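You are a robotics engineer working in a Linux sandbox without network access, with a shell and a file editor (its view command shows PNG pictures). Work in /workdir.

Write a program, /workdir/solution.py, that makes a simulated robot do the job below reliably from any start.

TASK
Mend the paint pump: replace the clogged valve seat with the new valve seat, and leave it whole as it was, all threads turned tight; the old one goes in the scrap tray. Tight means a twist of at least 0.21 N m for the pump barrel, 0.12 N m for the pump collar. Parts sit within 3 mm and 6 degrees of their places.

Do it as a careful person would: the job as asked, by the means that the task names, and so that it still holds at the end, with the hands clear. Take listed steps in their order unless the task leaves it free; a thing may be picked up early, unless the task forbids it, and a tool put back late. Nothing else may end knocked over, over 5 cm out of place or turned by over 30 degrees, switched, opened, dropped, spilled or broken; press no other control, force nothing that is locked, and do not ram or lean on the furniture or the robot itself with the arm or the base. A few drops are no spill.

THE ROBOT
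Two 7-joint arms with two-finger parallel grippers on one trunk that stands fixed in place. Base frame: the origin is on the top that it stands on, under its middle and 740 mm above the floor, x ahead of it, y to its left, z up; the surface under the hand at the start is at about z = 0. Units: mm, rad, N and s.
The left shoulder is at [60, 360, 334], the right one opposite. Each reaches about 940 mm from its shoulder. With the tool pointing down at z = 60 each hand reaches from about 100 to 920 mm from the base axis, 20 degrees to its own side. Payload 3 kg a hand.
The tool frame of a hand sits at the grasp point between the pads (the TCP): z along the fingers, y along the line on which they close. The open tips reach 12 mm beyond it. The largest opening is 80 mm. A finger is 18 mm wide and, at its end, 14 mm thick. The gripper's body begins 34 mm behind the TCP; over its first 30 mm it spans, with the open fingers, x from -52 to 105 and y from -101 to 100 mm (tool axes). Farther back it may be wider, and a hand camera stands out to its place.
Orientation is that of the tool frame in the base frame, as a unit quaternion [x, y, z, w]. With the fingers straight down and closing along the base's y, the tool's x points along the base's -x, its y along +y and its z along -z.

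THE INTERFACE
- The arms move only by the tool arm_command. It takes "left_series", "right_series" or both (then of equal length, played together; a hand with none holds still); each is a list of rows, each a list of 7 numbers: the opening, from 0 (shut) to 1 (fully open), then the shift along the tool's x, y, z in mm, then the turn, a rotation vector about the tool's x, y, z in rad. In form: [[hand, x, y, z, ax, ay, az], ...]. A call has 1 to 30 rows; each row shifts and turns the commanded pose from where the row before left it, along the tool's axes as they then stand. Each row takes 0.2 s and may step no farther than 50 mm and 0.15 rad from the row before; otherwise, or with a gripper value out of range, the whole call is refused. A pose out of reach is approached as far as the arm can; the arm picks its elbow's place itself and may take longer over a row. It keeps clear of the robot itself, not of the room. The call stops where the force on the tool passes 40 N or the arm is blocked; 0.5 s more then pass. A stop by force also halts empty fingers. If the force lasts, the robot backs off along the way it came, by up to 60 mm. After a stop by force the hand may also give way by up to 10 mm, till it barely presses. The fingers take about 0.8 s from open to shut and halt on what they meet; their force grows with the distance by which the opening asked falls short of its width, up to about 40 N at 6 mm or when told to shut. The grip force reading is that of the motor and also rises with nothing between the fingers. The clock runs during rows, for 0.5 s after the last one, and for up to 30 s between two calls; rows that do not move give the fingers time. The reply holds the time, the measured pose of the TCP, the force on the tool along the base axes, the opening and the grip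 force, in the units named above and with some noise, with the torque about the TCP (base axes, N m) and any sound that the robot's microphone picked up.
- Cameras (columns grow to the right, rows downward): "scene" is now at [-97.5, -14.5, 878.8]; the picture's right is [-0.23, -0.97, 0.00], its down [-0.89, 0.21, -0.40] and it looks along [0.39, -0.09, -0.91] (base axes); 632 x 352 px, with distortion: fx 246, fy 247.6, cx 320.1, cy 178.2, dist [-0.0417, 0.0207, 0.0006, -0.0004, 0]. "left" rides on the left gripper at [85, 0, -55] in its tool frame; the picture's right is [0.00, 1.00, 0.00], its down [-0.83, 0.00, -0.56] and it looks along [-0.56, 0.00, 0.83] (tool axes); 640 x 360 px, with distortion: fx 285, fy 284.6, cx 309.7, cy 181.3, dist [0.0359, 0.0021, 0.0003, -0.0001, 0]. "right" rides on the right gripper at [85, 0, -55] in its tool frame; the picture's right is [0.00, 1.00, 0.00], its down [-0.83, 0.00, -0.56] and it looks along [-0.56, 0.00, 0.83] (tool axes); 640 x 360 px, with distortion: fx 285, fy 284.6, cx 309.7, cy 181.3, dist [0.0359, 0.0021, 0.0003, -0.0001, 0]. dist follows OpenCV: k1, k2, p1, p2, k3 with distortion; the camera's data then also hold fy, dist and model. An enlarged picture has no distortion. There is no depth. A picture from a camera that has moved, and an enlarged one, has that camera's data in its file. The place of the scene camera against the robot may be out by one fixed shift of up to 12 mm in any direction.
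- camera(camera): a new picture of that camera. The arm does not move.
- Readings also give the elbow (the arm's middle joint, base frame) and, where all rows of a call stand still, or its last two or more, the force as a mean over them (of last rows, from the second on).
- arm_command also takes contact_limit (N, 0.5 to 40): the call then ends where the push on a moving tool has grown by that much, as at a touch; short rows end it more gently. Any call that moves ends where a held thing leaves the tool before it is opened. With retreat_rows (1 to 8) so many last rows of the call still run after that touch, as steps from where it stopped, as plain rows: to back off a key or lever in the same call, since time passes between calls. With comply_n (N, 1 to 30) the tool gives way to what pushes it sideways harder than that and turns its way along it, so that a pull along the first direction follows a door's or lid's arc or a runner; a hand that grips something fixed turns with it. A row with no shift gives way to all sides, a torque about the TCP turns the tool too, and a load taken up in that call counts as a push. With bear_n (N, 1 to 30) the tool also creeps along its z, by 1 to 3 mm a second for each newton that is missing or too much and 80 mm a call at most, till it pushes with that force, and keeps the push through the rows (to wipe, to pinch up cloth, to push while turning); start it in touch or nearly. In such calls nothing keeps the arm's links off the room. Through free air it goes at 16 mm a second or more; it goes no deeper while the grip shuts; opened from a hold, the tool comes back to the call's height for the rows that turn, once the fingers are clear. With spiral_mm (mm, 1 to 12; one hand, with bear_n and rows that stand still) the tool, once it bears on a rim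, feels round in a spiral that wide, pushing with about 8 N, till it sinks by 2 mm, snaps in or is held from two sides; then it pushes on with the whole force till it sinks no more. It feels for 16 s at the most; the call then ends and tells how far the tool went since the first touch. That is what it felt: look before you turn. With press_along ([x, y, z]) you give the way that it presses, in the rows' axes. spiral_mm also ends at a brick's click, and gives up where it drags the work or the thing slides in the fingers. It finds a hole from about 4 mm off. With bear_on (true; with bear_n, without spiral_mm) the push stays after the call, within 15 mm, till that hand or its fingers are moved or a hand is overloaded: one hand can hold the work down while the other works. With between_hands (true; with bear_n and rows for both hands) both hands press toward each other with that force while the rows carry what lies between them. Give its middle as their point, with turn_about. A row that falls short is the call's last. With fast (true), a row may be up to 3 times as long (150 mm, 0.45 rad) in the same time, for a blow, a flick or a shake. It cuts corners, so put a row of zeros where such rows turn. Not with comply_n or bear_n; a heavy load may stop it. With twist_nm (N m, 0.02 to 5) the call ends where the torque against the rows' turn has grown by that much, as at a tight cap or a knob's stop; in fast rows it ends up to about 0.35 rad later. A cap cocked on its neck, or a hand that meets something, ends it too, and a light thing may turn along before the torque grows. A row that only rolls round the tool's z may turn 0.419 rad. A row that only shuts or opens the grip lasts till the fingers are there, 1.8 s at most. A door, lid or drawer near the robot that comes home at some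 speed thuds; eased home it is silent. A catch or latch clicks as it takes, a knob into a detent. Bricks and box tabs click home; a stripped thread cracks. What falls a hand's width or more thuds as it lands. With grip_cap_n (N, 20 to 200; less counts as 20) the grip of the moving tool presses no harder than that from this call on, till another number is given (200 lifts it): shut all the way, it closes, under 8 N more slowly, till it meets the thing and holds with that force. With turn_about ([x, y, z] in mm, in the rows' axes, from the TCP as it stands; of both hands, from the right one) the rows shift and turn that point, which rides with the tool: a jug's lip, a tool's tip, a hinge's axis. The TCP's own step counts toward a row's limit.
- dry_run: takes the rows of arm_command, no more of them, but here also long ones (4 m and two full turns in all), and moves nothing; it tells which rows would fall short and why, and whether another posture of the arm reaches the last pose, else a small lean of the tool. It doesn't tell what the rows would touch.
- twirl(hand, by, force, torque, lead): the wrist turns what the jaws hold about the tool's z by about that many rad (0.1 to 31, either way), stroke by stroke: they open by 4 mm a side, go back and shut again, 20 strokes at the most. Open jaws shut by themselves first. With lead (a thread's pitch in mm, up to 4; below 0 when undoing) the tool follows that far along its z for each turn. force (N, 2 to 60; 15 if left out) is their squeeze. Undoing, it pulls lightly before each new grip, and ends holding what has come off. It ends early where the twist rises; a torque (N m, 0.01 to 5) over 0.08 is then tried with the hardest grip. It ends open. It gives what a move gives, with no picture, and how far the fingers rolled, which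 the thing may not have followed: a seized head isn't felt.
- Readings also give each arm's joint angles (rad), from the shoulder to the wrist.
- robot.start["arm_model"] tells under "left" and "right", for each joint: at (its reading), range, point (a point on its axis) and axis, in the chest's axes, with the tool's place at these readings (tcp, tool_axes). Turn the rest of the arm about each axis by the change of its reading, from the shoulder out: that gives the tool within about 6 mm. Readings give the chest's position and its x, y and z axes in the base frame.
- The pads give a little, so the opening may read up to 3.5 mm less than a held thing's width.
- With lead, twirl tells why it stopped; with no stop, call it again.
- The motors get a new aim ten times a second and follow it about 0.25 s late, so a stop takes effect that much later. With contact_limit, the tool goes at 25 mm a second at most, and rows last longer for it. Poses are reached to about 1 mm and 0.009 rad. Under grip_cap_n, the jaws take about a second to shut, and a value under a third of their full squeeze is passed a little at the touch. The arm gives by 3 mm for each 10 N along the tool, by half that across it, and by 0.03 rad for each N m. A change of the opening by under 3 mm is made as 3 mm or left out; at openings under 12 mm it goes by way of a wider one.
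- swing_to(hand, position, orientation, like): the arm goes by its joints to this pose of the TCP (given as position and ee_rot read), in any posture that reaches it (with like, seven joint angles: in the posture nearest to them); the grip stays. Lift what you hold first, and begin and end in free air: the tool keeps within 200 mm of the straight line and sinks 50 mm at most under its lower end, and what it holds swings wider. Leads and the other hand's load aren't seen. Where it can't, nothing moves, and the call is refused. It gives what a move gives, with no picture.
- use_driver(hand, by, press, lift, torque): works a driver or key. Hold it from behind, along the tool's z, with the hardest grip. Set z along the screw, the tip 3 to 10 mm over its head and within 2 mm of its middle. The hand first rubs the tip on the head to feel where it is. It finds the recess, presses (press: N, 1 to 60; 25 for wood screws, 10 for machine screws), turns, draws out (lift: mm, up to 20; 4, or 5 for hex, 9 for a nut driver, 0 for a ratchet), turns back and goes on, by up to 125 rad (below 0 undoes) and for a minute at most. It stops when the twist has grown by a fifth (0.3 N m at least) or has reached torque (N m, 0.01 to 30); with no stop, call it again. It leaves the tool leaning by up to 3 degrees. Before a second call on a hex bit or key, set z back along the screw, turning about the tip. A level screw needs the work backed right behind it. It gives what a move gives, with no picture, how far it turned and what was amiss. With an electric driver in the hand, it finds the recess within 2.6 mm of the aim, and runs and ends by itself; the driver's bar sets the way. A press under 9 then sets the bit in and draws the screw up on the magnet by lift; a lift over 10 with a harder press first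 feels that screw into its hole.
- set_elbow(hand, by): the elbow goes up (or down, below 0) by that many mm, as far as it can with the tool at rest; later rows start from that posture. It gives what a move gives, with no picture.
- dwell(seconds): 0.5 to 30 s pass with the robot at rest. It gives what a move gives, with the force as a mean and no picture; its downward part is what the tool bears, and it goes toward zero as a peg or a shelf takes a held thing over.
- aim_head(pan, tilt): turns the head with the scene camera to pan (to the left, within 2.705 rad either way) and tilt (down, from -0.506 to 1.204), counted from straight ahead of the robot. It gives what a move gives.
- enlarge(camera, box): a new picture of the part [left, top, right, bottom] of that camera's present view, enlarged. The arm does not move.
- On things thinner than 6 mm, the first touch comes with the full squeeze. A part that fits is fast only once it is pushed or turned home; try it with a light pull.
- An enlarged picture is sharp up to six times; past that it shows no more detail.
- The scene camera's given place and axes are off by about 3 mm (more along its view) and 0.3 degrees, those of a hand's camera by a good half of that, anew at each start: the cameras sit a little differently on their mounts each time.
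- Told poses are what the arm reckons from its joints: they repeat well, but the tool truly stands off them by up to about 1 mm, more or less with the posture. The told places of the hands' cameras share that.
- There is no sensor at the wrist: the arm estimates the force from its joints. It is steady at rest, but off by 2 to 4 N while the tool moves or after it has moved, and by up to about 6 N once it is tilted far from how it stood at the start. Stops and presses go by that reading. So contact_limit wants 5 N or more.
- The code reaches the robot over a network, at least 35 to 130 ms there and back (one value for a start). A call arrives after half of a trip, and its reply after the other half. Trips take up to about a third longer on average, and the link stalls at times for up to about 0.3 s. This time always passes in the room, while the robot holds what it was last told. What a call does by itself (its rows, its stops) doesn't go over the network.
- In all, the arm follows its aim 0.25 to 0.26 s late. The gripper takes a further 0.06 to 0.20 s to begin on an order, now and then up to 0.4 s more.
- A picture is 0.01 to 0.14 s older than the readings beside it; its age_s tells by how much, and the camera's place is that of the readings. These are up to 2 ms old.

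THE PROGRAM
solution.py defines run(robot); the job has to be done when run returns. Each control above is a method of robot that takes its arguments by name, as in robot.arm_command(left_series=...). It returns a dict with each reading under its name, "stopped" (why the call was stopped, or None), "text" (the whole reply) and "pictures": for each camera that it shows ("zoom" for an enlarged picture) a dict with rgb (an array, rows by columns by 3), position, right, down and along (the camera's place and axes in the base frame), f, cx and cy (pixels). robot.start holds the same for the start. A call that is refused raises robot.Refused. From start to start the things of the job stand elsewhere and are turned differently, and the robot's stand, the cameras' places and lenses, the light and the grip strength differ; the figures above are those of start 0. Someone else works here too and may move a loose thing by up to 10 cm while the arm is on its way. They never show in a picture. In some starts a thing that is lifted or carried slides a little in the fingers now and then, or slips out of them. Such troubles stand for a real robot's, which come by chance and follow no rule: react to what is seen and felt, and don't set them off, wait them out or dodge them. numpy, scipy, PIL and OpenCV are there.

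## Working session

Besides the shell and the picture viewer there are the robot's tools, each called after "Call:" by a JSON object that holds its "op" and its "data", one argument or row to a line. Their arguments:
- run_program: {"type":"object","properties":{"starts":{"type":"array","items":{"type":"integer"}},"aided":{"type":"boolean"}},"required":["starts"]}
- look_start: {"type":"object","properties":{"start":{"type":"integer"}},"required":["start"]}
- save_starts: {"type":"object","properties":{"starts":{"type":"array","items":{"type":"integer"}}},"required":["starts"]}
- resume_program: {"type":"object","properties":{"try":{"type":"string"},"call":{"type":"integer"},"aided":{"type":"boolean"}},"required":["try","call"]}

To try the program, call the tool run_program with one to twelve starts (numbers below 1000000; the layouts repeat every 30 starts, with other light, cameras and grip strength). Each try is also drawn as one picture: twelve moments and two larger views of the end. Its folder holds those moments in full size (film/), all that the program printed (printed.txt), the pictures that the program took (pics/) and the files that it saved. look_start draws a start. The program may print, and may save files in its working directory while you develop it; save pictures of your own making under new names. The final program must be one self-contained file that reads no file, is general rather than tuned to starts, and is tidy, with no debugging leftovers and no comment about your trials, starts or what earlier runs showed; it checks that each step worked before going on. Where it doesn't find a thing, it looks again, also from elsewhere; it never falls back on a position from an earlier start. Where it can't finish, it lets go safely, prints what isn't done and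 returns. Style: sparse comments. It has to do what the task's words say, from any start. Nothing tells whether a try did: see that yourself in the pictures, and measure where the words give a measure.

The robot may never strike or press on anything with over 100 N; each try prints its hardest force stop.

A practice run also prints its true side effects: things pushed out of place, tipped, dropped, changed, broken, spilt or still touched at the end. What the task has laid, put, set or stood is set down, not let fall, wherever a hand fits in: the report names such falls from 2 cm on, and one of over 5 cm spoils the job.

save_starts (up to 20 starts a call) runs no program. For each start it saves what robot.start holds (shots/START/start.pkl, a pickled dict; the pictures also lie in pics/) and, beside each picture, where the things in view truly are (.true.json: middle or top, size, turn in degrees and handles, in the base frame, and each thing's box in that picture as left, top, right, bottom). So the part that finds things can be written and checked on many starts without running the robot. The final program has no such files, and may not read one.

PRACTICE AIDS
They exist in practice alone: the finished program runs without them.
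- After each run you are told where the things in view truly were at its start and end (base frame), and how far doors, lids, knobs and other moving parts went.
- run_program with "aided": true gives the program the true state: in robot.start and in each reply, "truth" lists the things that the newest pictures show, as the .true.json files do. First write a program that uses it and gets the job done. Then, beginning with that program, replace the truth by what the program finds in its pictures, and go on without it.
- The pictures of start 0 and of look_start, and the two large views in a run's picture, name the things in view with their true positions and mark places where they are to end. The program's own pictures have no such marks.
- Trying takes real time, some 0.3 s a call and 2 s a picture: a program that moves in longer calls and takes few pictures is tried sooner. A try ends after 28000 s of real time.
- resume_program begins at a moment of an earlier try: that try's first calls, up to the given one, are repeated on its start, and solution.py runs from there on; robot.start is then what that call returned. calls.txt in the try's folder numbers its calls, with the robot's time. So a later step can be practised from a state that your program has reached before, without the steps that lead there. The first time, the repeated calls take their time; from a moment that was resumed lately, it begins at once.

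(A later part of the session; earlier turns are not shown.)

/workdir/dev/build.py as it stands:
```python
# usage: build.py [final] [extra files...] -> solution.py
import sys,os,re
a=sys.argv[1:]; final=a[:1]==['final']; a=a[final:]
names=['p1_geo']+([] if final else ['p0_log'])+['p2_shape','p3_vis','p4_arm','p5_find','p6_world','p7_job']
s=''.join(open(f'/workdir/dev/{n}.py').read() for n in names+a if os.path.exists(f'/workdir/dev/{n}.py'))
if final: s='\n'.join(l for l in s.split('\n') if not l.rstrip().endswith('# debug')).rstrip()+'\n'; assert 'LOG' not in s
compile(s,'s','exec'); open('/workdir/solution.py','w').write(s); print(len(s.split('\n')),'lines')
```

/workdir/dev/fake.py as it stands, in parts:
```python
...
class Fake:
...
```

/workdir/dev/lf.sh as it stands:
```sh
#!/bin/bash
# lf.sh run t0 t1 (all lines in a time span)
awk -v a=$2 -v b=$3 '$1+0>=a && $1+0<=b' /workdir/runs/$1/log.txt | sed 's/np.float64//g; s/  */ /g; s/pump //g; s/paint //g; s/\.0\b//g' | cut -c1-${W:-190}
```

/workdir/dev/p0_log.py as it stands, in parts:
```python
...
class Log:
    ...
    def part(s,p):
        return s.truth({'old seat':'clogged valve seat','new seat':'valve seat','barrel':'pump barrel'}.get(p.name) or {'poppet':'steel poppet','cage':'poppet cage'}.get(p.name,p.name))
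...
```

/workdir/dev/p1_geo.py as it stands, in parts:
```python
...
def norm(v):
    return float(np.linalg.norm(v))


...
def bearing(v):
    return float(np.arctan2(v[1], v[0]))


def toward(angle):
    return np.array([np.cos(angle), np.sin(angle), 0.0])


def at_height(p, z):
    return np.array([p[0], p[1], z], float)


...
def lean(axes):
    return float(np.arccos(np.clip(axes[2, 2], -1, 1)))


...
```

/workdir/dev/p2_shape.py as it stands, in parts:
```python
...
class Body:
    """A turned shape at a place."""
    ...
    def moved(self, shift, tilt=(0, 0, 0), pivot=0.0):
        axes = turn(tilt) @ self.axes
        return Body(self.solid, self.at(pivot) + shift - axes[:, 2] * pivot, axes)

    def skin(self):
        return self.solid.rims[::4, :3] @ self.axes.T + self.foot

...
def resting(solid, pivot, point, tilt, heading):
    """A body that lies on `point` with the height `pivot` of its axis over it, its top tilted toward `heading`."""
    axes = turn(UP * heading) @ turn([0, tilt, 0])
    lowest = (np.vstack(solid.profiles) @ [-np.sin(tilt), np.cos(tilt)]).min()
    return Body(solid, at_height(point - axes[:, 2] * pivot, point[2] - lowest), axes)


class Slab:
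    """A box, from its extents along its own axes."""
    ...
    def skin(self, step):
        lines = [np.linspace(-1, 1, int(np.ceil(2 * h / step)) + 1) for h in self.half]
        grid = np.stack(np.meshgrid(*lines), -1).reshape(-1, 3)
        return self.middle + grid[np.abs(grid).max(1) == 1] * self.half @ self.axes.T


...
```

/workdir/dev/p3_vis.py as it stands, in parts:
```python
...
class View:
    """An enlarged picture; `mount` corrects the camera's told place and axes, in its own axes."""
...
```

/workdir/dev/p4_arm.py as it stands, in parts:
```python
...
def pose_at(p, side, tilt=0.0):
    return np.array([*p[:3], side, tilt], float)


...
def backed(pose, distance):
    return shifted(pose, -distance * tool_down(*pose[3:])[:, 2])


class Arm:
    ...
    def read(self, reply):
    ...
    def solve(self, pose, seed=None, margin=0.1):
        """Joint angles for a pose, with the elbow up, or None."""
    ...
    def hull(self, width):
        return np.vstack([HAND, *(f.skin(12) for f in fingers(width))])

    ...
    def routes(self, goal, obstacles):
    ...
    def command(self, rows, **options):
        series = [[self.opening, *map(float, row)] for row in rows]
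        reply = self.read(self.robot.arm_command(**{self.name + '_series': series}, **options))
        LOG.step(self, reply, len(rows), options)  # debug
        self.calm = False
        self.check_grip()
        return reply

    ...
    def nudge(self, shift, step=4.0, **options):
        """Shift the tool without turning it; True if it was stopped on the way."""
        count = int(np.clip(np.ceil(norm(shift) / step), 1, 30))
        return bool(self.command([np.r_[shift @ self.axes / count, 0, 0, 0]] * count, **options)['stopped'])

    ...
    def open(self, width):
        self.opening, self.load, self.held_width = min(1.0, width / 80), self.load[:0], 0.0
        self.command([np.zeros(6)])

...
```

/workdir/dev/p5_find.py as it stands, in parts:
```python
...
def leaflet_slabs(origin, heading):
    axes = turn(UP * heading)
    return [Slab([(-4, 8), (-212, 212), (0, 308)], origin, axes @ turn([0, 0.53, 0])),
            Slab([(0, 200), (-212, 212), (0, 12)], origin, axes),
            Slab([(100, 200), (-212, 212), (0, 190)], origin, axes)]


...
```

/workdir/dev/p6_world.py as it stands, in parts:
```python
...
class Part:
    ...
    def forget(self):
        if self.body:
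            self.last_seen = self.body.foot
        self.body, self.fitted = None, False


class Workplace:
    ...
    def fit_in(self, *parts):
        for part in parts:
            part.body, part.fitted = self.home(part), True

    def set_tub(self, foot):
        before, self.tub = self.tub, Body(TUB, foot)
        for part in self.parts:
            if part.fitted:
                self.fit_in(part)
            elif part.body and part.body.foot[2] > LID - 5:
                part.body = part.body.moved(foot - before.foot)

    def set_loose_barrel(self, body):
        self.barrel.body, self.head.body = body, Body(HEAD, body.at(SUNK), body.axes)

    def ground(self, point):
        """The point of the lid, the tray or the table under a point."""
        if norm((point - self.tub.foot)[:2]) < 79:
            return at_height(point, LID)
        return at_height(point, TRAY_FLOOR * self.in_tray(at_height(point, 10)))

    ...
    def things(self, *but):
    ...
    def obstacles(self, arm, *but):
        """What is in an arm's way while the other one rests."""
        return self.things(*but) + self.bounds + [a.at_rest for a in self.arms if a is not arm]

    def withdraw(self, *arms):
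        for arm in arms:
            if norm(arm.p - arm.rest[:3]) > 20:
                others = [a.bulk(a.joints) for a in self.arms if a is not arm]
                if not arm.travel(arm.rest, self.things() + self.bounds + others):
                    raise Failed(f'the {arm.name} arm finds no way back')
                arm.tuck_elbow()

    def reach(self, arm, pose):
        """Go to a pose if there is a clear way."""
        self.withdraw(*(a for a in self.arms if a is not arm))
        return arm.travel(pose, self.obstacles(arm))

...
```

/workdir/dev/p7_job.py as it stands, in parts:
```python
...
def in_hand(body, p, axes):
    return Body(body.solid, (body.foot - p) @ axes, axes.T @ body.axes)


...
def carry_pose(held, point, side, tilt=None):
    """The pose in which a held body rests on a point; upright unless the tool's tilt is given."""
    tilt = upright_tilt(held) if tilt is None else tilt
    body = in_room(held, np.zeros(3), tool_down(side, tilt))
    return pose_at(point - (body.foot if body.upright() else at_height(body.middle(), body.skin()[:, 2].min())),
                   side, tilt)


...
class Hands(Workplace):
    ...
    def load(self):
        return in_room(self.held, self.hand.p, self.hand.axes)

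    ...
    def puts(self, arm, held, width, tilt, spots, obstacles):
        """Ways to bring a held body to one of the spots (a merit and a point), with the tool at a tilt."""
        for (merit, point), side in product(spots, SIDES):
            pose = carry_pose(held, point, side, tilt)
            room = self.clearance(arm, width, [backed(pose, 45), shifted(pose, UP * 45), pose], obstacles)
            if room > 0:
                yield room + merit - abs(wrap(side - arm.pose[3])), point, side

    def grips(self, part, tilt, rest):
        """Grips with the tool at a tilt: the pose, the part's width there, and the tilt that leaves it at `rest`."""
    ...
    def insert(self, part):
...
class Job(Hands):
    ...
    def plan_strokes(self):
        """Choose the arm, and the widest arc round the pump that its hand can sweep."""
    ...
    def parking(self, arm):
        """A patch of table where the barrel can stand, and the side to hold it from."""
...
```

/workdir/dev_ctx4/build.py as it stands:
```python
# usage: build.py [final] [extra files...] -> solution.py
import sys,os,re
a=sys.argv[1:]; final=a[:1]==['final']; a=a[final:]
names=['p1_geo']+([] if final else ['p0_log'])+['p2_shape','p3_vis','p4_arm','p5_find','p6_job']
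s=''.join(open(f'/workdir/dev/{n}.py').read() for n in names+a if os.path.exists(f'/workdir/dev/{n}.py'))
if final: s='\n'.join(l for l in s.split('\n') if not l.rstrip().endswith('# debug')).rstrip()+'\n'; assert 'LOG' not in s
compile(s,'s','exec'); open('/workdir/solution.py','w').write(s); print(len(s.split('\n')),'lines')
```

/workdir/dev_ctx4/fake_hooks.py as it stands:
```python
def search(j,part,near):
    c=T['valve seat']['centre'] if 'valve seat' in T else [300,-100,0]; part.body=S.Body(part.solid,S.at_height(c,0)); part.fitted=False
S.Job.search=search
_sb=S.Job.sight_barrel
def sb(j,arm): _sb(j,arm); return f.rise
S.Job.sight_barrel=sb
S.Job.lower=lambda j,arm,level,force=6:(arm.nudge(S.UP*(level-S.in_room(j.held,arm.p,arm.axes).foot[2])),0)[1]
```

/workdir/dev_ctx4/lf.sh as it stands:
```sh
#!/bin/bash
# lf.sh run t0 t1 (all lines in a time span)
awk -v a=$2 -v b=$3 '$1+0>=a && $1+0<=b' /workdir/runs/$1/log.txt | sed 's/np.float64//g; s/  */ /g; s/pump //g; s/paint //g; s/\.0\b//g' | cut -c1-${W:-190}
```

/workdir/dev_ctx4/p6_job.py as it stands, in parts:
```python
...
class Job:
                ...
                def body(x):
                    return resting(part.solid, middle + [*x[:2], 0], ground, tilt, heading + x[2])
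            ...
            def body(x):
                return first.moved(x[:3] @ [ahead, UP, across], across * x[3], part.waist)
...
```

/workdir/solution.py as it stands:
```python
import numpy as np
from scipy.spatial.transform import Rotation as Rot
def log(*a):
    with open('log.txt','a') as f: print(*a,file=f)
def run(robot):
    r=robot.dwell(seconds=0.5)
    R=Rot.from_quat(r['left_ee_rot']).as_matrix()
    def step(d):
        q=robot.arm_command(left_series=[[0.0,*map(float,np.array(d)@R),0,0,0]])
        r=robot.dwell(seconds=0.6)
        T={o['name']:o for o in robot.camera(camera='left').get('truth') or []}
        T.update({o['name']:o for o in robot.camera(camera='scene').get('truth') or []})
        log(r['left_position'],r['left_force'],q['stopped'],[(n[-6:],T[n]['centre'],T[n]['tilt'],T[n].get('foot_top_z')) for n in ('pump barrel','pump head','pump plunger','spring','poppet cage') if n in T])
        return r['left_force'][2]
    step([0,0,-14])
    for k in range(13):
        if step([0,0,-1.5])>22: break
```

```bash
cd /workdir && F="s/stopped in row/STOP/; s/(right hand): the force on the tool changed by as much as was asked.*//; s/(left hand): the force on the tool changed by as much as was asked.*//"; W=230 bash dev/lf.sh 030_start2 430 448 | grep -v " shot " | sed "$F"; echo; W=230 bash dev/lf.sh 030_start2 515 570 | grep -v " shot " | sed "$F"; echo;  W=230 bash dev/lf.sh 030_start2 700 760 | grep -v " shot " | sed "$F"; grep -c DRY runs/030_*/log.txt
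```

```text
 435.3 . r n=28 p=[109.2 -28.6 55.5] s=[-45. 47.2] w=32.5 f=[ 0.4 -2.1 -1.4] tz=-0.2 q3=0.59 
 435.3 PLAN new r [315. 47. 47.]
 437.3 . r n=1 p=[109.2 -28.7 55.8] s=[-45.1 47.1] w=32.5 f=[-0.2 -1.7 -1.1] tz=-0.16 q3=0.59 
 437.3 take new seat [89. -7.62 10. ] 0.92 [('valve seat', [88, -7, 10], -168, 0)]
 440.2 . r n=4 p=[ 95.2 -13.3 33.3] s=[-45.1 46.7] w=32.5 f=[ 0.3 -0.6 -0.9] tz=-0.15 q3=0.59 
 441.4 . r n=3 p=[90.7 -9.1 27.7] s=[-45.1 47.1] w=32.5 f=[-0.6 -1.2 -1.2] tz=-0.18 q3=0.58 
 443.6 . r n=1 p=[90.7 -9.2 27.8] s=[-45.1 47.1] w=17.4 f=[-0.4 -1.2 -1. ] tz=-0.18 q3=0.59 
 443.6 gripped [0.18 0.21 0.19] 17.4
 446.1 . r n=3 p=[ 97. -15.4 35.4] s=[-45.1 47.1] w=17.4 f=[-0.9 -0.7 -0.5] tz=-0.26 q3=0.59 
 447.4 . r n=3 p=[112.4 -31.7 55.6] s=[-45.2 47.1] w=0 f=[-0.4 0.3 0.2] tz=-0.23 q3=0.59 ['STOP 3 (right hand): the held thing left the tool; the commanded pose is now the measured one']
 447.4 TROUBLE a part slipped from the right hand ['mend:1876', 'insert:1530', 'fetch:1500', 'take:1379', 'lift:1400', 'nudge:672', 'command:633', 'check_grip:645']

 515.7 . r n=9 p=[130.8 -54.8 56. ] s=[-44.7 46.9] w=18 f=[-0.1 -0.6 -0.2] tz=-0.1 q3=-0.04 
 515.7 PLAN new r [315. 47. 47.]
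 517.8 . r n=1 p=[131.1 -54.8 56.2] s=[-44.8 46.9] w=31.9 f=[ 0. -0.5 -0.1] tz=-0.08 q3=-0.04 
 517.8 take new seat [107.53 -32.38 10. ] 0.93 [('valve seat', [107, -32, 10], -155, 0)]
 520.6 . r n=4 p=[113.2 -39.2 32.3] s=[-44.7 47.1] w=31.9 f=[ 0.9 -0.5 -0.6] tz=-0.14 q3=-0.05 
 521.9 . r n=3 p=[109.2 -33.3 28.1] s=[-44.7 46.8] w=31.9 f=[-0.9 -1.1 -0.6] tz=-0.27 q3=-0.04 
 523.9 . r n=1 p=[109.3 -33.4 28.1] s=[-44.8 46.8] w=31.9 f=[-0.8 -1.2 -0.7] tz=-0.28 q3=-0.04 
 525.8 . r n=1 p=[109.2 -34.4 27.1] s=[-44.8 46.8] w=31.9 f=[-0.3 -1.6 -1.1] tz=-0.38 q3=-0.04 
 528 . r n=1 p=[109.1 -34.3 27.2] s=[-45.1 47. ] w=17.1 f=[-1.1 -1. -1.7] tz=-0.35 q3=-0.04 
 528 gripped [0.05 0.21 0.05] 17.1
 530.5 . r n=3 p=[115.2 -40.8 35.4] s=[-45.1 47. ] w=17.1 f=[-0.5 -0.5 -1.2] tz=-0.25 q3=-0.05 
 531.8 . r n=3 p=[130.9 -56.3 55.3] s=[-45.1 47. ] w=17.1 f=[ 0.2 -1. -1.4] tz=-0.18 q3=-0.09 
 531.8 TROUBLE there is no room to set the new seat down ['mend:1876', 'insert:1530', 'fetch:1507', 'carry:1437']
 537.9 . r n=3 p=[130.8 -56.2 75.6] s=[-45.2 47. ] w=17.1 f=[-1. -0.6 -1.8] tz=-0.39 q3=-0.08 {'contact_limit': 20} 
 544 . r n=26 p=[ 301.4 -628.9 451.1] s=[-44.6 -0.1] w=16.7 f=[0.2 0.7 0.2] tz=-0.09 q3=-0.63 
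 546.1 . r n=1 p=[ 300.3 -630. 450.4] s=[-44.6 -0.1] w=16.7 f=[ 1. -0.9 0.2] tz=-0.18 q3=-0.63 
 546.1 leaflet (array([439.5, 33. , 0. ]), (-0.0699999999999995)) tray (array([292.75, -90.5 , 0. ]), (1.2125))
 559.7 . r n=28 p=[206.5 67.8 192. ] s=[-30.3 -0.1] w=16.7 f=[ 1.2 -0.4 -0.1] tz=-0.13 q3=0.36 
 561.6 . r n=1 p=[202.3 66.5 190. ] s=[-29.9 0.1] w=16.7 f=[1.1 0. 1.1] tz=-0.12 q3=0.37 
 564.2 . r n=4 p=[202.4 65.8 164. ] s=[-29.9 -0.3] w=16.7 f=[ 0.2 1.5 -0.6] tz=-0.12 q3=0.37 
 566.5 . r n=29 p=[202.4 66.3 155.3] s=[-29.9 -0.3] w=16.7 f=[0.1 0.6 0.3] tz=-0.02 q3=0.37 {'contact_limit': 5} ["STOP 8 
 567.7 . r n=23 p=[202.5 66.4 155.3] s=[-29.9 -0.3] w=16.7 f=[-0.5 0.3 0.8] tz=-0.06 q3=0.37 {'contact_limit': 5} ["STOP 3 
 567.7 set down new seat 5.8
 568.7 . r n=1 p=[202.4 66.4 155.2] s=[-29.9 -0.3] w=31.6 f=[-0.3 -0.1 0. ] tz=-0.06 q3=0.37 

 714.7 . l n=20 p=[441.7 290. 47.9] s=[89.9 41.2] w=18 f=[ 1.4 1.7 -0.4] tz=0.09 q3=0.00 
 714.7 PLAN new l [ 90. 41. -34.]
 716.9 . l n=1 p=[441.5 290. 48.3] s=[-269.9 41.1] w=39.1 f=[ 1.4 1.5 -0.8] tz=0.09 q3=0.00 
 716.9 take new seat [441.21 261.2 10. ] 0.57 [('valve seat', [443, 260, 10], -12, 180)]
 719.7 . l n=4 p=[441.2 268.7 22.4] s=[89.9 41.1] w=39.1 f=[1.1 2.2 0.6] tz=0.06 q3=0.04 
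 720.9 . l n=3 p=[440.8 262.9 17.1] s=[89.9 41.7] w=39.1 f=[ 1.8 2.6 -1.2] tz=0.02 q3=0.05 
 722.9 . l n=1 p=[441.9 263.1 16.2] s=[89.9 41.7] w=39.1 f=[ 1.7 2.1 -0.1] tz=-0.04 q3=0.05 
 724.8 . l n=1 p=[440.8 262.9 15.9] s=[89.9 41.7] w=39.1 f=[ 2.5 2.2 -1.2] tz=-0.16 q3=0.05 
 727.2 . l n=1 p=[441.1 262.4 15.9] s=[-270. 41.6] w=23.6 f=[ 1.7 1.1 -1.3] tz=0.02 q3=0.05 
 727.2 gripped [-0.02 1.3 -0.01] 23.6
 729.7 . l n=3 p=[441.3 270.3 25.2] s=[-269.9 41.7] w=23.6 f=[ 1.3 0.9 -1.8] tz=0.07 q3=0.04 
 730.9 . l n=3 p=[441.2 290.2 48.6] s=[-269.9 41.7] w=23.6 f=[ 1.6 -0.1 -1.6] tz=-0.06 q3=-0.00 
 730.9 TROUBLE there is no room to set the new seat down ['mend:1876', 'insert:1528', 'stand_up:1487', '<genexpr>:1487', 'set_down:1476', 'carry:1437']
 734.6 . l n=3 p=[441.1 290.5 68.1] s=[-269.9 41.7] w=23.6 f=[ 1.1 1.2 -1.7] tz=-0.02 q3=-0.01 {'contact_limit': 20} 
 738.7 . l n=16 p=[298.5 628.3 450.9] s=[45. -0.2] w=23.6 f=[ 0.3 1.3 -1.9] tz=-0.05 q3=-0.35 
 738.7 leaflet (array([439. , 32.5, 0. ]), (-0.06749999999999949)) tray (array([292.75, -90.5 , 0. ]), (1.2125))
 751.9 . l n=26 p=[247.4 43.1 181.1] s=[44.9 -0.1] w=23.6 f=[ 0. 1.1 -0.3] tz=-0.1 q3=0.99 
 754.5 . l n=4 p=[248. 42.6 157. ] s=[45. -0.1] w=23.6 f=[0.7 1.8 0. ] tz=0.06 q3=1.06 
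 757.1 . l n=29 p=[249.2 41.7 144.9] s=[44.9 -0.2] w=23.6 f=[0.6 0.7 1.3] tz=0.09 q3=1.10 {'contact_limit': 5} ["STOP 10 
 758.2 . l n=21 p=[249.2 41.8 144.9] s=[44.9 -0.1] w=23.6 f=[-0.5 1.1 -0.2] tz=0.11 q3=1.10 {'contact_limit': 5} ["STOP 3 
 758.2 set down new seat 2.8
 759.3 . l n=1 p=[249.2 41.9 144.9] s=[44.9 -0.1] w=38.4 f=[-0.4 0.9 -0.7] tz=0.11 q3=1.10 
runs/030_start1/log.txt:0
runs/030_start10/log.txt:0
runs/030_start14/log.txt:0
runs/030_start16/log.txt:0
runs/030_start18/log.txt:0
runs/030_start2/log.txt:0
runs/030_start4/log.txt:0
runs/030_start5/log.txt:0
runs/030_start6/log.txt:0
runs/030_start9/log.txt:0
```

```bash
cd /workdir && cat dev/fake.py; cat dev/fake_hooks.py; cat dev/x20.py | head -40; grep -E "PLAN (parking|cag|pop)|parked|set down" runs/030_start2/log.txt | head -12 | cut -c1-150
```

```text
"""Kinematic stand-in with stubbed vision, to catch crashes and planning failures. usage: fake.py starts..."""
import pickle,json,sys,numpy as np,time,importlib.util,os,traceback
from scipy.spatial.transform import Rotation as Rot
from multiprocessing import Pool
spec=importlib.util.spec_from_file_location('sol','/workdir/solution.py'); S=importlib.util.module_from_spec(spec); spec.loader.exec_module(S)
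class Fake:
    class Refused(Exception): pass
    def __init__(s,n):
        s.start=pickle.load(open(f'/workdir/shots/{n}/start.pkl','rb')); s.T={t['name']:t for c in ('left','right','scene') for t in json.load(open(f'/workdir/shots/{n}/pics/000_{c}.true.json'))['things']}
        s.r=dict(s.start); s.r['text']=''; s.n=0; s.A={}; s.A={k:S.Arm(s,k) for k in ('left','right')}; s.rise=0; s.w={}; s.yaw=0; s.home=False
    def arm_command(s,**kw):
        for side in ('left','right'):
          if side+'_series' not in kw: continue
          rows=kw[side+'_series']; a=s.A[side]; assert len(rows)<=30
          p,R,q=a.p,a.axes,a.joints; s0=a.pose[3]
          for w in rows:
            assert np.linalg.norm(w[1:4])<=50 and np.linalg.norm(w[4:])<=.15,w
            p=p+R@np.array(w[1:4]); R=R@Rot.from_rotvec(w[4:]).as_matrix()
            s.r.update({side+'_position':p.tolist(),side+'_ee_rot':Rot.from_matrix(R).as_quat().tolist()}); a.read(s.r)
            q2=a.solve(a.pose,q,0)
            if q2 is None: print('no ik',side,a.pose)
            else: q=q2
            if not w[0] and s.w.get(side)==38 and S.norm((p-s.job.tub.foot)[:2])<8 and p[2]<228: r=s.rise+S.wrap(a.pose[3]-s0)*3/S.TAU; s.yaw+=min(r,0)*S.TAU/3 if not (s.home and r>0) else r*S.TAU/3; s.home|=r<-1e-3; s.rise=0 if s.home else float(np.clip(r,0,9.5))
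            s0=a.pose[3]
          if rows[-1][0]: s.w.pop(side,0)
          elif side not in s.w: s.w[side]=min((S.norm(t.body.at(np.mean(t.band))-p),t.width) for t in s.job.parts if t.body)[1]
          s.r.update({side+'_grip_width':s.w.get(side,rows[-1][0]*80),side+'_joint angles':q.tolist()}); a.read(s.r)
        s.n+=1; s.r['time_s']+=.2*len(rows)+.6
        return dict(s.r)
    def pic(s,camera):
        p=dict(s.start['pictures'][camera])
        if camera in s.A:
            a=s.A[camera]; L=a.camera.frame; p.update(position=a.p+a.axes@L.eye,right=a.axes@L.axes[:,0],down=a.axes@L.axes[:,1],along=a.axes@L.axes[:,2])
        return p
    def camera(s,camera): return dict(pictures={camera:s.pic(camera)})
    def enlarge(s,camera,box): return dict(pictures={'zoom':s.pic(camera)})
    def dry_run(s,**kw): assert all(len(v)<=30 for v in kw.values()); return dict(text='every row is in reach')
    def swing_to(s,hand,position,orientation,like): s.r[hand+'_joint angles']=like; s.A[hand].read(s.r); return dict(s.r)
    def aim_head(s,**kw): return dict(s.r)
    def dwell(s,**kw): s.r['time_s']+=.6; return dict(s.r)
def one(n):
    os.makedirs(f'/tmp/fake/{n}',exist_ok=True); os.chdir(f'/tmp/fake/{n}')
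    for f in ('log.txt','shots.pkl'):
        if os.path.exists(f): os.remove(f)
    f=Fake(n); t=time.time(); T=f.T
    S.LOG.shot=lambda *a:None
    S.find_tub=lambda v:S.at_height((T.get('paint tub') or T['pump barrel'])['centre'],0)
    hl=np.radians(T['leaflet']['yaw']+90); S.find_leaflet=lambda v:(S.at_height(T['leaflet']['centre'],0)-96.5*S.toward(hl),hl)
    tr=T.get('pump scrap') or T['scrap tray']; S.find_tray=lambda v:(S.at_height(tr.get('centre') or tr['top'],0),np.radians(tr['yaw']))
    S.nozzle_heading=lambda v,h:getattr(f.job,'nozzle',None) or -np.pi/2
    S.fit=lambda scene,spread,r=0:(list(scene(np.zeros(len(spread)))),np.zeros(len(spread)))[1]
    S.View.match=lambda v,b,shifts=np.zeros((1,3)),slack=0:.8-.001*np.linalg.norm(shifts,axis=1)-.01*abs(np.sin(S.lean(b.axes)))
    S.Job.likeness=lambda j,v,p,b:.8
    exec(open('/workdir/dev/fake_hooks.py').read(),dict(S=S,f=f,T=T,np=np))
    try: f.job=S.Job(f); f.job.run(); out='ok'
    except Exception as e: out='ERR '+' | '.join(l.strip() for l in traceback.format_exc().split('\n')[-12:] if l.strip() and not set(l.strip())<=set('~^'))[-200:]
    return f"{n} {out} calls {f.n} sim {f.r['time_s']:.0f} cpu {time.time()-t:.0f} "+' '.join(' '.join(l[12:].split()).replace('.','').replace('[0 0 0]','')[:150] for l in open('log.txt') if 'PLAN' in l or 'TROUBLE' in l)
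if __name__=='__main__':
    with Pool(min(os.cpu_count(),10),maxtasksperchild=1) as P:
        for o in P.imap(one,map(int,sys.argv[1:])): print(o,flush=True)
def search(j,part):
    c=T['valve seat']['centre'] if 'valve seat' in T else [88,-7,0]; part.body=S.Body(part.solid,S.at_height(c,0)); part.fitted=False
    j.inspect(part.body.middle(),32,part)
S.Job.search=search
S.on_axis=lambda v,b,r,p:(b.moved(S.UP*(f.rise if b.solid is S.BARREL else 0)),.8)
S.lid_turn=lambda a,b:f.yaw
S.Job.lower=lambda j,level,past,force:(j.hand.nudge(S.UP*(level-j.load().foot[2])),0)[1]
S.Job.bare_spots0=S.Job.bare_spots
class Bare:
    rgb=None
    def sample(s,im,p): return np.full((len(p),3),100.)
    def sees(s,p): return np.ones(len(p),bool)
def bs(j,m): j.bare=Bare(); return j.bare_spots0(m)
S.Job.bare_spots=bs
_m=S.View.mask
S.View.mask=lambda v,c:np.ones(v.rgb.shape[:2],np.float32) if c is S.RED else _m(v,c)
S.Arm.centre_fingers=lambda a:None
S.nozzle_heading=lambda v,h:getattr(f.job,'nozzle',None) or -np.pi/2+f.yaw+(0.1 if f.job.tight and not hasattr(f,'once') and not setattr(f,'once',1) else 0)

def run(robot):
    job = Job(robot)
    L, R = job.arms
    job.withdraw(L, R)
    r = robot.dwell(seconds=0.5)
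    LOG(r['text'])
    for k, (pan, tilt) in enumerate(((0, 0.6), (1.0, 0.6), (-1.0, 0.6), (1.6, 0.7), (-1.6, 0.7))):
        robot.aim_head(pan=pan, tilt=tilt)
        job.scene.take_frame()
        LOG.tag = f'room {pan} {tilt}'
        job.scene.enlarge(job.scene.frame.eye + 500 * job.scene.frame.axes[:, 2], 1000)
    robot.aim_head(pan=0, tilt=1.1)
    def rows_to(arm, poses):
        p, axes, rows = arm.p, arm.axes, []
        for pose in poses:
            a = tool_down(*pose[3:])
            rows.append([1.0, *((pose[:3] - p) @ axes), *turn_vector(axes.T @ a)])
            p, axes = pose[:3], a
        return [[float(v) for v in r] for r in rows]
    R.travel(pose_at([450, -100, 450], 0), BOUNDS)
    data = []
    def probe(arm, other, poses):
        r = robot.dry_run(**{arm.name + '_series': rows_to(arm, poses)})
        LOG('DRY', arm.name, poses[-1], other.joints, {k: v for k, v in r.items() if k not in ('text', 'pictures')} if not data else '', r['text'][:420])
        data.append((arm.name, poses, other.joints.copy(), arm.joints.copy(), r['text']))
    for by in (0, -60, 60):
        if by:
            L.read(robot.set_elbow(hand='left', by=by))
        r = robot.dwell(seconds=0.5); L.read(r)
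        LOG('left', L.joints, r['left_elbow'])
        for z in (250, 350, 470):
            for goal in ([150, 250], [280, 330]):
                probe(R, L, [pose_at(p, 0) for p in np.linspace([450, -100, z], [*goal, z], 25)])
    pickle.dump(data, open('dry.pkl', 'wb'))
    for k, (side, tilt) in enumerate(((np.pi, 0.5), )):
        pass
 313.7 PLAN parking [260. 270.] 30.0
 323.1 set down barrel 1.3
 326.2     shot 30 left parked
 326.2    parked [265.12 269.28   0.  ] 0.74 [('pump barrel', [266.0, 269.0, 46.0], 40.0, 0), ('pump head', [259.0, 249.0, 112.0], -109.0, 0)]
 339.7 PLAN cag r [0. 0. 0.]
 362.7 set down cage -0.2
 367.4 PLAN pop r [0. 0. 0.]
 387.5 set down poppet 1.1
 416.1 set down old seat 0.2
 567.7 set down new seat 5.8
 758.2 set down new seat 2.8
 845.1 PLAN pop r [0. 0. 0.]
```

```bash
cd /workdir && python3 dev/build.py && cat > dev/fuzz.py <<'EOF'
"""Planner fuzz: one loose part at a random place/pose -> insert. usage: fuzz.py mode seed0 n   (mode: up | any)"""
import sys,os,time,traceback,numpy as np
sys.path.insert(0,'/workdir/dev')
import fake; from fake import S,Fake
from multiprocessing import Pool
def setup(n,rng):
    f=Fake(n); T=f.T; S.LOG.shot=lambda *a:None
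    S.fit=lambda scene,spread,r=0:np.zeros(len(spread))
    S.View.match=lambda v,b,shifts=np.zeros((1,3)),slack=0:.8-.001*np.linalg.norm(shifts,axis=1)-.01*abs(np.sin(S.lean(b.axes)))
    S.Job.likeness=lambda j,v,p,b:.8
    exec(open('/workdir/dev/fake_hooks.py').read(),dict(S=S,f=f,T=T,np=np))
    S.place=lambda v,b,r:(b.moved([*rng.normal(0,.4,2),0]) if b.solid is not S.TUB else b,.8)
    j=f.job=S.Job(f); j.withdraw(*j.arms) if 0 else 0
    j.set_tub(S.at_height((T.get('paint tub') or T['pump barrel'])['centre'],0)); j.tub_place=j.tub.foot
    j.bounds.append(S.Slab([(400,2000),(-2000,2000),(0,2000)],j.tub.foot))
    hl=np.radians(T['leaflet']['yaw']+90); j.leaflet=S.leaflet_slabs(S.at_height(T['leaflet']['centre'],0)-96.5*S.toward(hl),hl)
    tr=T.get('pump scrap') or T['scrap tray']; j.tray=(S.at_height(tr.get('centre') or tr['top'],0),np.radians(tr['yaw']))
    j.nozzle=j.first_nozzle=-np.pi/2
    j.withdraw(*j.arms)
    j.new.body=S.Body(S.SEAT,S.at_height(T['valve seat']['centre'] if 'valve seat' in T else [88,-7,0],0))
    j.plan_strokes(); foot,_=j.parking(j.wrench); j.barrel.fitted=j.head.fitted=False; j.set_loose_barrel(S.Body(S.BARREL,foot))
    for p in j.parts[2:]: p.fitted=False
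    a=rng.uniform(0,6.3); j.cage.body=S.Body(S.CAGE,j.tub.at(124)+54*S.toward(a)); j.spring.body=S.Body(S.SPRING,j.cage.body.at(27))
    j.poppet.body=S.Body(S.POPPET,j.tub.at(124)+54*S.toward(a+2.4)); j.old.body=S.Body(S.SEAT,S.at_height(j.tray[0],4))
    cmd=f.arm_command
    def noisy(**kw):
        for k in kw:
            if k.endswith('_series') and np.abs(np.array(kw[k])[:,1:]).sum()>1e-6 and np.linalg.norm(kw[k][-1][1:4])<48:
                kw[k]=[list(r) for r in kw[k]]; kw[k][-1][1:4]=list(np.array(kw[k][-1][1:4])+rng.normal(0,.35,3))
        return cmd(**kw)
    f.arm_command=noisy
    def shut(arm):
        arm.opening=0.0; w=max(arm.width-14,9); f.w[arm.name]=w; arm.command([np.zeros(6)]); return w
    S.Arm.shut=shut
    def lower(j,level,past,force):
        j.hand.nudge(S.UP*(level-j.load().skin()[:,2].min())); return 0
    S.Job.lower=lower
    def rel(j,body,way,_r=S.Job.release):
        p=j.carried[0]; _r(j,body,way); f.last=(p,p.body)
    S.Job.release=rel
    def search(j,part):
        b=f.last[1]; t=min(part.tilts,key=lambda t:abs(t-S.lean(b.axes))); piv=np.mean(part.mark)
        part.body=S.resting(part.solid,piv,j.ground(b.at(piv)),t,S.bearing(b.axes[:,2])); j.withdraw(*j.arms)
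    S.Job.search=search
    return f,j
def one(a):
    mode,seed=a; rng=np.random.default_rng(seed); n=seed%20
    os.makedirs(f'/tmp/fuzz/{seed}',exist_ok=True); os.chdir(f'/tmp/fuzz/{seed}'); open('log.txt','w').close(); t=time.time()
    if mode=='s2': n=2
    f,j=setup(n,rng); part=j.new if mode!='any' else [j.new,j.poppet,j.cage,j.spring][seed//20%4]
    for p in (j.new,j.poppet,j.cage,j.spring):
        if p is part: break
        j.fit_in(p)
    if part is j.cage: j.spring.body=S.Body(S.SPRING,j.cage.body.foot)
    c=j.new.body.foot if part is j.new and mode!='any' else j.tub.foot; part.body=None
    while True:
        p=c+rng.uniform(0,100 if mode=='up' else 260)*S.toward(rng.uniform(0,6.3)); 
        if mode=='s2': p=np.array([107,-32,0.]); break
        p=j.ground(p); r=S.norm((p-j.tub.foot)[:2])
        if p[0]>40 and (min(o.gap((p+S.UP*(12 if p[2]<60 else 24))[None])[0] for o in j.things() if p[2]<60 or o is not j.tub)>16) and (38<r<68 or r>95): break
    tilt=rng.choice(part.tilts) if mode=='any' else 0
    part.body=S.resting(part.solid,np.mean(part.mark),p,tilt,rng.uniform(0,6.3))
    head=f'{seed} L{n} {part.name[:3]} {p.round()} t{np.degrees(tilt):.0f}'
    open('log.txt','w').close()
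    try: j.insert(part); out='ok'
    except S.Failed as e: out='FAIL '+str(e)
    except Exception as e: out='ERR '+' | '.join(l.strip() for l in traceback.format_exc().split('\n')[-8:] if l.strip() and not set(l.strip())<=set('~^'))[-300:]
    return f"{head} {out} cpu {time.time()-t:.0f} "+' '.join(' '.join(l[16:].split()).replace('.','') for l in open('log.txt') if 'PLAN' in l or 'WHY' in l)
if __name__=='__main__':
    m,s0,n=sys.argv[1],int(sys.argv[2]),int(sys.argv[3])
    with Pool(2,maxtasksperchild=1) as P:
        for o in P.imap(one,[(m,s) for s in range(s0,s0+n)]): print(o,flush=True)
EOF
OMP_NUM_THREADS=1 python3 dev/fuzz.py s2 0 6
```

```text
1951 lines
0 L2 new [107. -32.   0.] t0 ok cpu 4 l [300 47 47]
1 L2 new [107. -32.   0.] t0 ok cpu 4 l [300 47 47]
2 L2 new [107. -32.   0.] t0 ok cpu 4 l [300 47 47]
3 L2 new [107. -32.   0.] t0 ok cpu 5 l [300 47 47]
4 L2 new [107. -32.   0.] t0 ok cpu 5 l [300 47 47]
5 L2 new [107. -32.   0.] t0 ok cpu 5 l [300 47 47]
```

```bash
cd /workdir && cat > /tmp/t.py <<'EOF'
import sys,os; sys.path.insert(0,'/workdir/dev')
import fuzz,numpy as np
from fuzz import S
os.chdir('/tmp')
f,j=fuzz.setup(2,np.random.default_rng(0))
j.set_loose_barrel(S.Body(S.BARREL,[265,269,0])); j.nozzle=np.radians(-109)
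j.cage.body=S.Body(S.CAGE,[303,100,124]); j.spring.body=S.Body(S.SPRING,j.cage.body.at(27)); j.poppet.body=S.Body(S.POPPET,[214,137,124])
j.new.body=S.Body(S.SEAT,[107.5,-32.4,0]); R=j.arms[1]
print(j.reach(R,S.pose_at([130.9,-56.3,55.3],np.radians(-45),np.radians(47))),R.joints)
j.hand=R; j.carried=[j.new]; j.held=S.in_hand(j.new.body,np.array([109.1,-34.3,27.2]),R.axes); R.load=j.held.skin(); R.width=17.1; j.new.forget(); R.opening=0; f.w['right']=17.1
o=list(j.puts(R,j.held,17.1,0.82,[(0,j.tub.at(136))],j.obstacles(R))); print([(round(a[0],1),np.degrees(a[2]).round()) for a in o])
for _,p,side in o:
    g=S.carry_pose(j.held,p+S.UP*36,side,.82); print(np.degrees(side).round(),R.solve(g), next(R.routes(g,j.obstacles(R)),None) is not None)
EOF
OMP_NUM_THREADS=1 python3 /tmp/t.py; OMP_NUM_THREADS=1 python3 dev/fuzz.py up 0 60 | cut -c1-170
```

```text
True [0.95 0.17 0.11 2.85 1.74 0.78 0.16]
[(np.float64(10.4), np.float64(225.0))]
225.0 [ 1.19 -0.   -0.05  2.52 -2.12  0.3  -0.76] False
0 L0 new [ 397. -102.    0.] t0 ok cpu 2 l [0 0 0]
1 L1 new [177.  61.   0.] t0 FAIL the new seat cannot be reached cpu 9 
2 L2 new [100. -34.   0.] t0 ok cpu 4 l [300 47 47]
3 L3 new [424.  -4.   0.] t0 ok cpu 2 l [135 0 0]
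4 L4 new [382.  12.   0.] t0 FAIL the new seat cannot be reached cpu 5 
5 L5 new [386. -29.   0.] t0 ok cpu 3 l [105 -17 -17]
6 L6 new [145. 182.   0.] t0 ok cpu 9 r [345 0 0]
7 L7 new [ 462. -133.    0.] t0 ok cpu 2 l [0 0 0]
8 L8 new [230.  61.   0.] t0 ok cpu 4 r [ 30 -17 -17]
9 L9 new [220. -47.   0.] t0 ok cpu 2 l [0 0 0]
10 L10 new [126. -66.   0.] t0 ok cpu 16 l [285 26 26]
11 L11 new [ 262. -111.    0.] t0 ok cpu 2 l [0 0 0]
12 L12 new [215.  74.   0.] t0 ok cpu 3 l [ 75 -30 -30]
13 L13 new [246. -40.   0.] t0 ok cpu 2 l [0 0 0]
14 L14 new [159. 114.   0.] t0 ok cpu 5 r [240 17 17]
15 L15 new [199.  19.   0.] t0 ok cpu 2 l [165 0 0]
16 L16 new [170.   8.   0.] t0 FAIL the new seat cannot be reached cpu 52 
17 L17 new [329. -18.   0.] t0 ok cpu 2 r [60 0 0]
18 L18 new [326.  23.   0.] t0 ok cpu 3 l [105 -17 -17]
19 L19 new [188. -17.   0.] t0 ok cpu 2 l [30 0 0]
20 L0 new [404. -77.   0.] t0 ok cpu 2 l [120 0 0]
21 L1 new [105. -73.   0.] t0 ok cpu 4 l [ 0 26 26]
22 L2 new [105.   4.   0.] t0 FAIL the new seat cannot be reached cpu 9 
23 L3 new [460.  64.   0.] t0 FAIL the new seat cannot be reached cpu 9 
24 L4 new [295.   0.   0.] t0 ok cpu 3 l [105 -9 -9]
25 L5 new [466. -21.   0.] t0 ok cpu 2 l [165 0 0]
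26 L6 new [190. 167.   0.] t0 FAIL the new seat cannot be reached cpu 6 
27 L7 new [469. -23.   0.] t0 ok cpu 2 l [0 0 0]
28 L8 new [275. -27.   0.] t0 ok cpu 3 r [30 -9 -9]
29 L9 new [193. -36.   0.] t0 ok cpu 2 l [30 0 0]
30 L10 new [152. -24.   0.] t0 ok cpu 6 l [285 41 41]
31 L11 new [299. -87.   0.] t0 ok cpu 2 l [45 0 0]
32 L12 new [139.  26.   0.] t0 ok cpu 4 r [180 -17 -17]
33 L13 new [261.   9.   0.] t0 ok cpu 2 l [15 0 0]
34 L14 new [173. 236.   0.] t0 FAIL the new seat cannot be reached cpu 8 
35 L15 new [287. -66.   0.] t0 ok cpu 2 l [30 0 0]
36 L16 new [166. -40.   0.] t0 ok cpu 3 l [285 17 17]
37 L17 new [404.  16.   0.] t0 ok cpu 4 r [0 9 9]
38 L18 new [314.  -1.   0.] t0 ok cpu 3 l [105 -9 -9]
39 L19 new [237. -67.   0.] t0 ok cpu 2 l [0 0 0]
40 L0 new [ 436. -133.    0.] t0 ok cpu 3 l [0 0 0]
41 L1 new [173.  41.   0.] t0 FAIL the new seat cannot be reached cpu 10 
42 L2 new [116. -41.   0.] t0 ok cpu 4 l [120 -30 -30]
43 L3 new [420.  19.   0.] t0 ok cpu 3 l [135 -9 -9]
44 L4 new [309.  33.   0.] t0 ok cpu 4 l [120 -26 -26]
45 L5 new [471. -74.   0.] t0 ok cpu 3 l [0 0 0]
46 L6 new [168. 165.   0.] t0 ok cpu 6 r [30 -9 -9]
47 L7 new [372. -29.   0.] t0 ok cpu 2 r [45 0 0]
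48 L8 new [213. -34.   0.] t0 ok cpu 2 l [0 0 0]
49 L9 new [197.   8.   0.] t0 ok cpu 2 l [165 0 0]
50 L10 new [175. -22.   0.] t0 ok cpu 6 l [285 47 47]
51 L11 new [301. -50.   0.] t0 ok cpu 3 l [105 -9 -9]
52 L12 new [123. -22.   0.] t0 ok cpu 4 l [165 -26 -26]
53 L13 new [178. 102.   0.] t0 ok cpu 2 r [0 0 0]
54 L14 new [147. 109.   0.] t0 ok cpu 4 l [ 75 -30 -30]
55 L15 new [262.  37.   0.] t0 ok cpu 4 l [225 47 47]
56 L16 new [136. -16.   0.] t0 ok cpu 5 r [180 0 0]
57 L17 new [370. -51.   0.] t0 ok cpu 2 r [0 0 0]
58 L18 new [321. 112. 124.] t0 ok cpu 2 r [75 0 0]
59 L19 new [263. -52.   0.] t0 ok cpu 2 l [0 0 0]
```

```bash
cd /workdir && cat > /tmp/t.py <<'EOF'
import sys,os; sys.path.insert(0,'/workdir/dev')
import fuzz,numpy as np
from fuzz import S
os.chdir('/tmp')
def name(o):
    for k in ('TUB','POT','BASE','BARREL','HEAD','SEAT','CAGE'):
        if getattr(o,'solid',None) is getattr(S,k): return k
    if o is S.MAST: return 'mast'
    if o is S.TABLE: return 'table'
    if any(o is s for s in S.STAND): return 'stand'
    if any(o is s for s in j.leaflet): return 'leaf'
    return type(o).__name__
for seed,p in ((1,(177,61)),(4,(382,12)),(16,(170,8)),(22,(105,4)),(23,(460,64)),(26,(190,167)),(34,(173,236)),(41,(173,41))):
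    f,j=fuzz.setup(seed%20,np.random.default_rng(seed)); j.new.body=S.Body(S.SEAT,[*p,0]); out=[]
    for arm in j.arms:
        obs=j.obstacles(arm,j.new); hull=arm.hull(32); hull=hull[hull[:,2]<=-14]
        for tilt in (0, 0.15, -0.15, 0.3, -0.3, 0.45, -0.45, -0.53, 0.6, 0.72, 0.82):
            for pose,w,lt in j.grips(j.new,tilt,0):
                g=[]
                for ps in (S.backed(pose,64),pose):
                    q=arm.solve(ps,None,0.03)
                    if q is None: g=[]; break
                    g+=[(arm.gap(ps,q,hull,[o]),name(o)) for o in obs]
                if g: out.append((round(min(g)[0],1),min(g)[1],arm.name[0],np.degrees(pose[3:]).round().tolist(),round((np.ptp(arm.limits,axis=1)/2-abs(q-arm.limits.mean(1))).min(),2)))
    print(seed,p,'tub',j.tub.foot[:2],'r',round(S.norm(j.tub.foot[:2]-p)),'barrel',j.barrel.body.foot[:2]); print('   ',str(sorted(out,reverse=True)[:5]).replace('np.float64',''))
EOF
OMP_NUM_THREADS=1 python3 /tmp/t.py; python3 - <<'EOF'
import json
for n in range(20):
    T={t['name']:t for c in ('left','right','scene') for t in json.load(open(f'/workdir/shots/{n}/pics/000_{c}.true.json'))['things']}
    g=lambda k:(T[k].get('centre') or T[k].get('top'))[:2] if k in T else None
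    print(n,g('pump barrel'),g('valve seat'),g('pump scrap'),g('leaflet'),end=' | ')
EOF
```

```text
1 (177, 61) tub [300.  50.] r 123 barrel [350. 210.]
    [((-3.9), 'stand', 'r', [30.0, -17.0], (0.43)), ((-3.9), 'stand', 'r', [15.0, -17.0], (0.16)), ((-4.1), 'stand', 'l', [165.0, 34.0], (0.26)), ((-4.2), 'stand', 'r', [30.0, -9.0], (0.43)), ((-6.8), 'CAGE', 'l', [30.0, 0.0], (0.13))]
0 [350.0, 100.0] [371.0, -109.0] [188.0, -114.0] [615.0, 11.0] | 1 [300.0, 50.0] [119.0, -14.0] [180.0, -144.0] [589.0, -190.0] | 2 [250.0, 100.0] None [291.0, -91.0] [531.0, 25.0] | 3 [350.0, 150.0] [416.0, 18.0] [161.0, 1.0] [604.0, 67.0] | 4 [300.0, 150.0] [331.0, 19.0] [245.0, -118.0] [499.0, -31.0] | 5 [350.0, 100.0] [466.0, -21.0] [176.0, -73.0] [630.0, -155.0] | 6 [300.0, 150.0] [169.0, 157.0] [174.0, -61.0] [562.0, -113.0] | 7 [350.0, 150.0] [446.0, -45.0] [358.0, -174.0] [639.0, -36.0] | 8 [350.0, 100.0] [272.0, -28.0] [330.0, -179.0] [612.0, -47.0] | 9 [350.0, 100.0] [243.0, -29.0] [289.0, -176.0] [582.0, -235.0] | 10 [200.0, 100.0] [116.0, -48.0] [186.0, -194.0] [451.0, -212.0] | 11 [300.0, 100.0] [302.0, -81.0] [104.0, -114.0] [572.0, -69.0] | 12 [300.0, 150.0] [180.0, -14.0] [175.0, -167.0] [532.0, -7.0] | 13 [350.0, 150.0] [213.0, 39.0] [148.0, -90.0] [602.0, -3.0] | 14 [300.0, 150.0] [169.0, 149.0] [136.0, -111.0] [509.0, -181.0] | 15 [350.0, 100.0] [245.0, -48.0] [358.0, -179.0] [616.0, -71.0] | 16 [250.0, 100.0] [134.0, -16.0] [216.0, -154.0] [461.0, -194.0] | 17 [300.0, 150.0] [344.0, -12.0] [328.0, -185.0] [555.0, 61.0] | 18 [300.0, 150.0] [318.0, 24.0] [165.0, -95.0] [557.0, -15.0] | 19 [350.0, 150.0] [202.0, -108.0] [336.0, -103.0] [590.0, -70.0] | Traceback (most recent call last):
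  File "/tmp/t.py", line 14, in <module>
    f,j=fuzz.setup(seed%20,np.random.default_rng(seed)); j.new.body=S.Body(S.SEAT,[*p,0]); out=[]
        ~~~~~~~~~~^^^^^^^^^^^^^^^^^^^^^^^^^^^^^^^^^^^^^
  File "/workdir/dev/fuzz.py", line 21, in setup
    j.plan_strokes(); foot,_=j.parking(j.wrench); j.barrel.fitted=j.head.fitted=False; j.set_loose_barrel(S.Body(S.BARREL,foot))
                             ~~~~~~~~~^^^^^^^^^^
  File "/workdir/solution.py", line 1676, in parking
    for foot in islice(self.bare_spots(85), 40):
                       ~~~~~~~~~~~~~~~^^^^
  File "<string>", line 13, in bs
  File "<string>", line 13, in bs
  File "<string>", line 13, in bs
  [Previous line repeated 994 more times]
RecursionError: maximum recursion depth exceeded
```

```bash
cd /workdir && sed -i 's/^    f,j=fuzz.setup(seed%20/    if os.fork(): os.wait(); continue\n    f,j=fuzz.setup(seed%20/; $a\    sys.stdout.flush(); os._exit(0)' /tmp/t.py && OMP_NUM_THREADS=1 python3 /tmp/t.py; python3 - <<'EOF'
import re,glob
for d in sorted(glob.glob('/workdir/runs/0[23]*/log.txt')):
    P=re.findall(r"'valve seat', \[([^]]*)\]",open(d).read().replace('np.float64',''))
    P=[tuple(round(float(v)) for v in p.split(',')) for p in P]
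    print(d[14:-8],list(dict.fromkeys(p[:2] for p in P if p[2]<12))[:3],end='; ')
EOF
```

```text
1 (177, 61) tub [300.  50.] r 123 barrel [350. 210.]
    [((-3.9), 'stand', 'r', [30.0, -17.0], (0.43)), ((-3.9), 'stand', 'r', [15.0, -17.0], (0.16)), ((-4.1), 'stand', 'l', [165.0, 34.0], (0.26)), ((-4.2), 'stand', 'r', [30.0, -9.0], (0.43)), ((-6.8), 'CAGE', 'l', [30.0, 0.0], (0.13))]
4 (382, 12) tub [300. 150.] r 161 barrel [410. 270.]
    [((0.4), 'TUB', 'r', [345.0, -9.0], (0.63)), ((-1.4), 'leaf', 'r', [345.0, 0.0], (0.65)), ((-1.4), 'leaf', 'l', [345.0, 0.0], (0.59)), ((-5.0), 'leaf', 'r', [105.0, 0.0], (0.65)), ((-5.0), 'leaf', 'l', [105.0, 0.0], (0.07))]
16 (170, 8) tub [250. 100.] r 122 barrel [410. 150.]
    [((4.2), 'stand', 'r', [45.0, -17.0], (0.21)), ((2.2), 'stand', 'r', [30.0, -17.0], (0.29)), ((1.6), 'POT', 'l', [285.0, 47.0], (0.85)), ((-1.2), 'stand', 'l', [270.0, 47.0], (0.84)), ((-2.9), 'POT', 'l', [285.0, 41.0], (0.77))]
22 (105, 4) tub [250. 100.] r 174 barrel [260. 270.]
    [((-1.3), 'POT', 'l', [300.0, 47.0], (0.79)), ((-2.6), 'POT', 'l', [300.0, 41.0], (0.71)), ((-4.5), 'TUB', 'r', [180.0, -26.0], (0.41)), ((-4.5), 'TUB', 'l', [180.0, -26.0], (0.38)), ((-5.1), 'TUB', 'r', [180.0, -30.0], (0.43))]
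23 (460, 64) tub [350. 150.] r 140 barrel [350. 330.]
    [((-4.5), 'leaf', 'r', [135.0, 0.0], (0.98)), ((-4.5), 'leaf', 'l', [135.0, 0.0], (0.38)), ((-5.1), 'leaf', 'r', [120.0, 0.0], (0.98)), ((-5.1), 'leaf', 'l', [120.0, 0.0], (0.13)), ((-5.3), 'leaf', 'r', [90.0, -30.0], (0.56))]
26 (190, 167) tub [300. 150.] r 111 barrel [410. 270.]
    [((-0.5), 'BASE', 'l', [195.0, 47.0], (0.11)), ((-5.0), 'POT', 'r', [30.0, -17.0], (0.68)), ((-5.0), 'Body', 'r', [0.0, -17.0], (0.22)), ((-6.6), 'mast', 'l', [210.0, 41.0], (0.13)), ((-6.9), 'POT', 'r', [15.0, -17.0], (0.46))]
34 (173, 236) tub [300. 150.] r 153 barrel [410. 270.]
    [((-4.7), 'BASE', 'r', [0.0, 9.0], (0.91)), ((-5.6), 'Balls', 'r', [105.0, -9.0], (0.87)), ((-8.9), 'TUB', 'r', [105.0, -17.0], (0.67)), ((-12.4), 'POT', 'r', [180.0, -9.0], (1.05)), ((-13.0), 'POT', 'r', [180.0, -17.0], (1.03))]
41 (173, 41) tub [300.  50.] r 127 barrel [350. 210.]
    [((3.8), 'POT', 'l', [330.0, -9.0], (0.14)), ((1.1), 'POT', 'r', [345.0, -9.0], (0.11)), ((1.1), 'POT', 'l', [345.0, -9.0], (0.17)), ((0.2), 'stand', 'r', [45.0, -17.0], (0.31)), ((-1.5), 'POT', 'r', [45.0, -9.0], (0.36))]
020_start1 []; 021_start0 []; 022_start0 [(371, -109)]; 023_start0 [(371, -109)]; 023_start3 [(416, 18)]; 024_start0 []; 025_start0 [(371, -109)]; 025_start2 [(88, -7)]; 025_start3 [(416, 18)]; 025_start7 [(446, -45)]; 026_start2 []; 027_start2 []; 028_start0 [(371, -109)]; 028_start10 [(116, -48)]; 028_start2 [(88, -7)]; 028_start4 [(331, 19)]; 029_start10 []; 030_start1 [(119, -14)]; 030_start10 [(116, -48)]; 030_start14 [(169, 149)]; 030_start16 [(134, -16)]; 030_start18 [(318, 24)]; 030_start2 [(88, -7), (107, -32), (443, 260)]; 030_start4 [(331, 19)]; 030_start5 [(466, -21)]; 030_start6 [(169, 157)]; 030_start9 [(243, -29)]; 031_start5 []; 032_start10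 []; 033_start6 []; 
```

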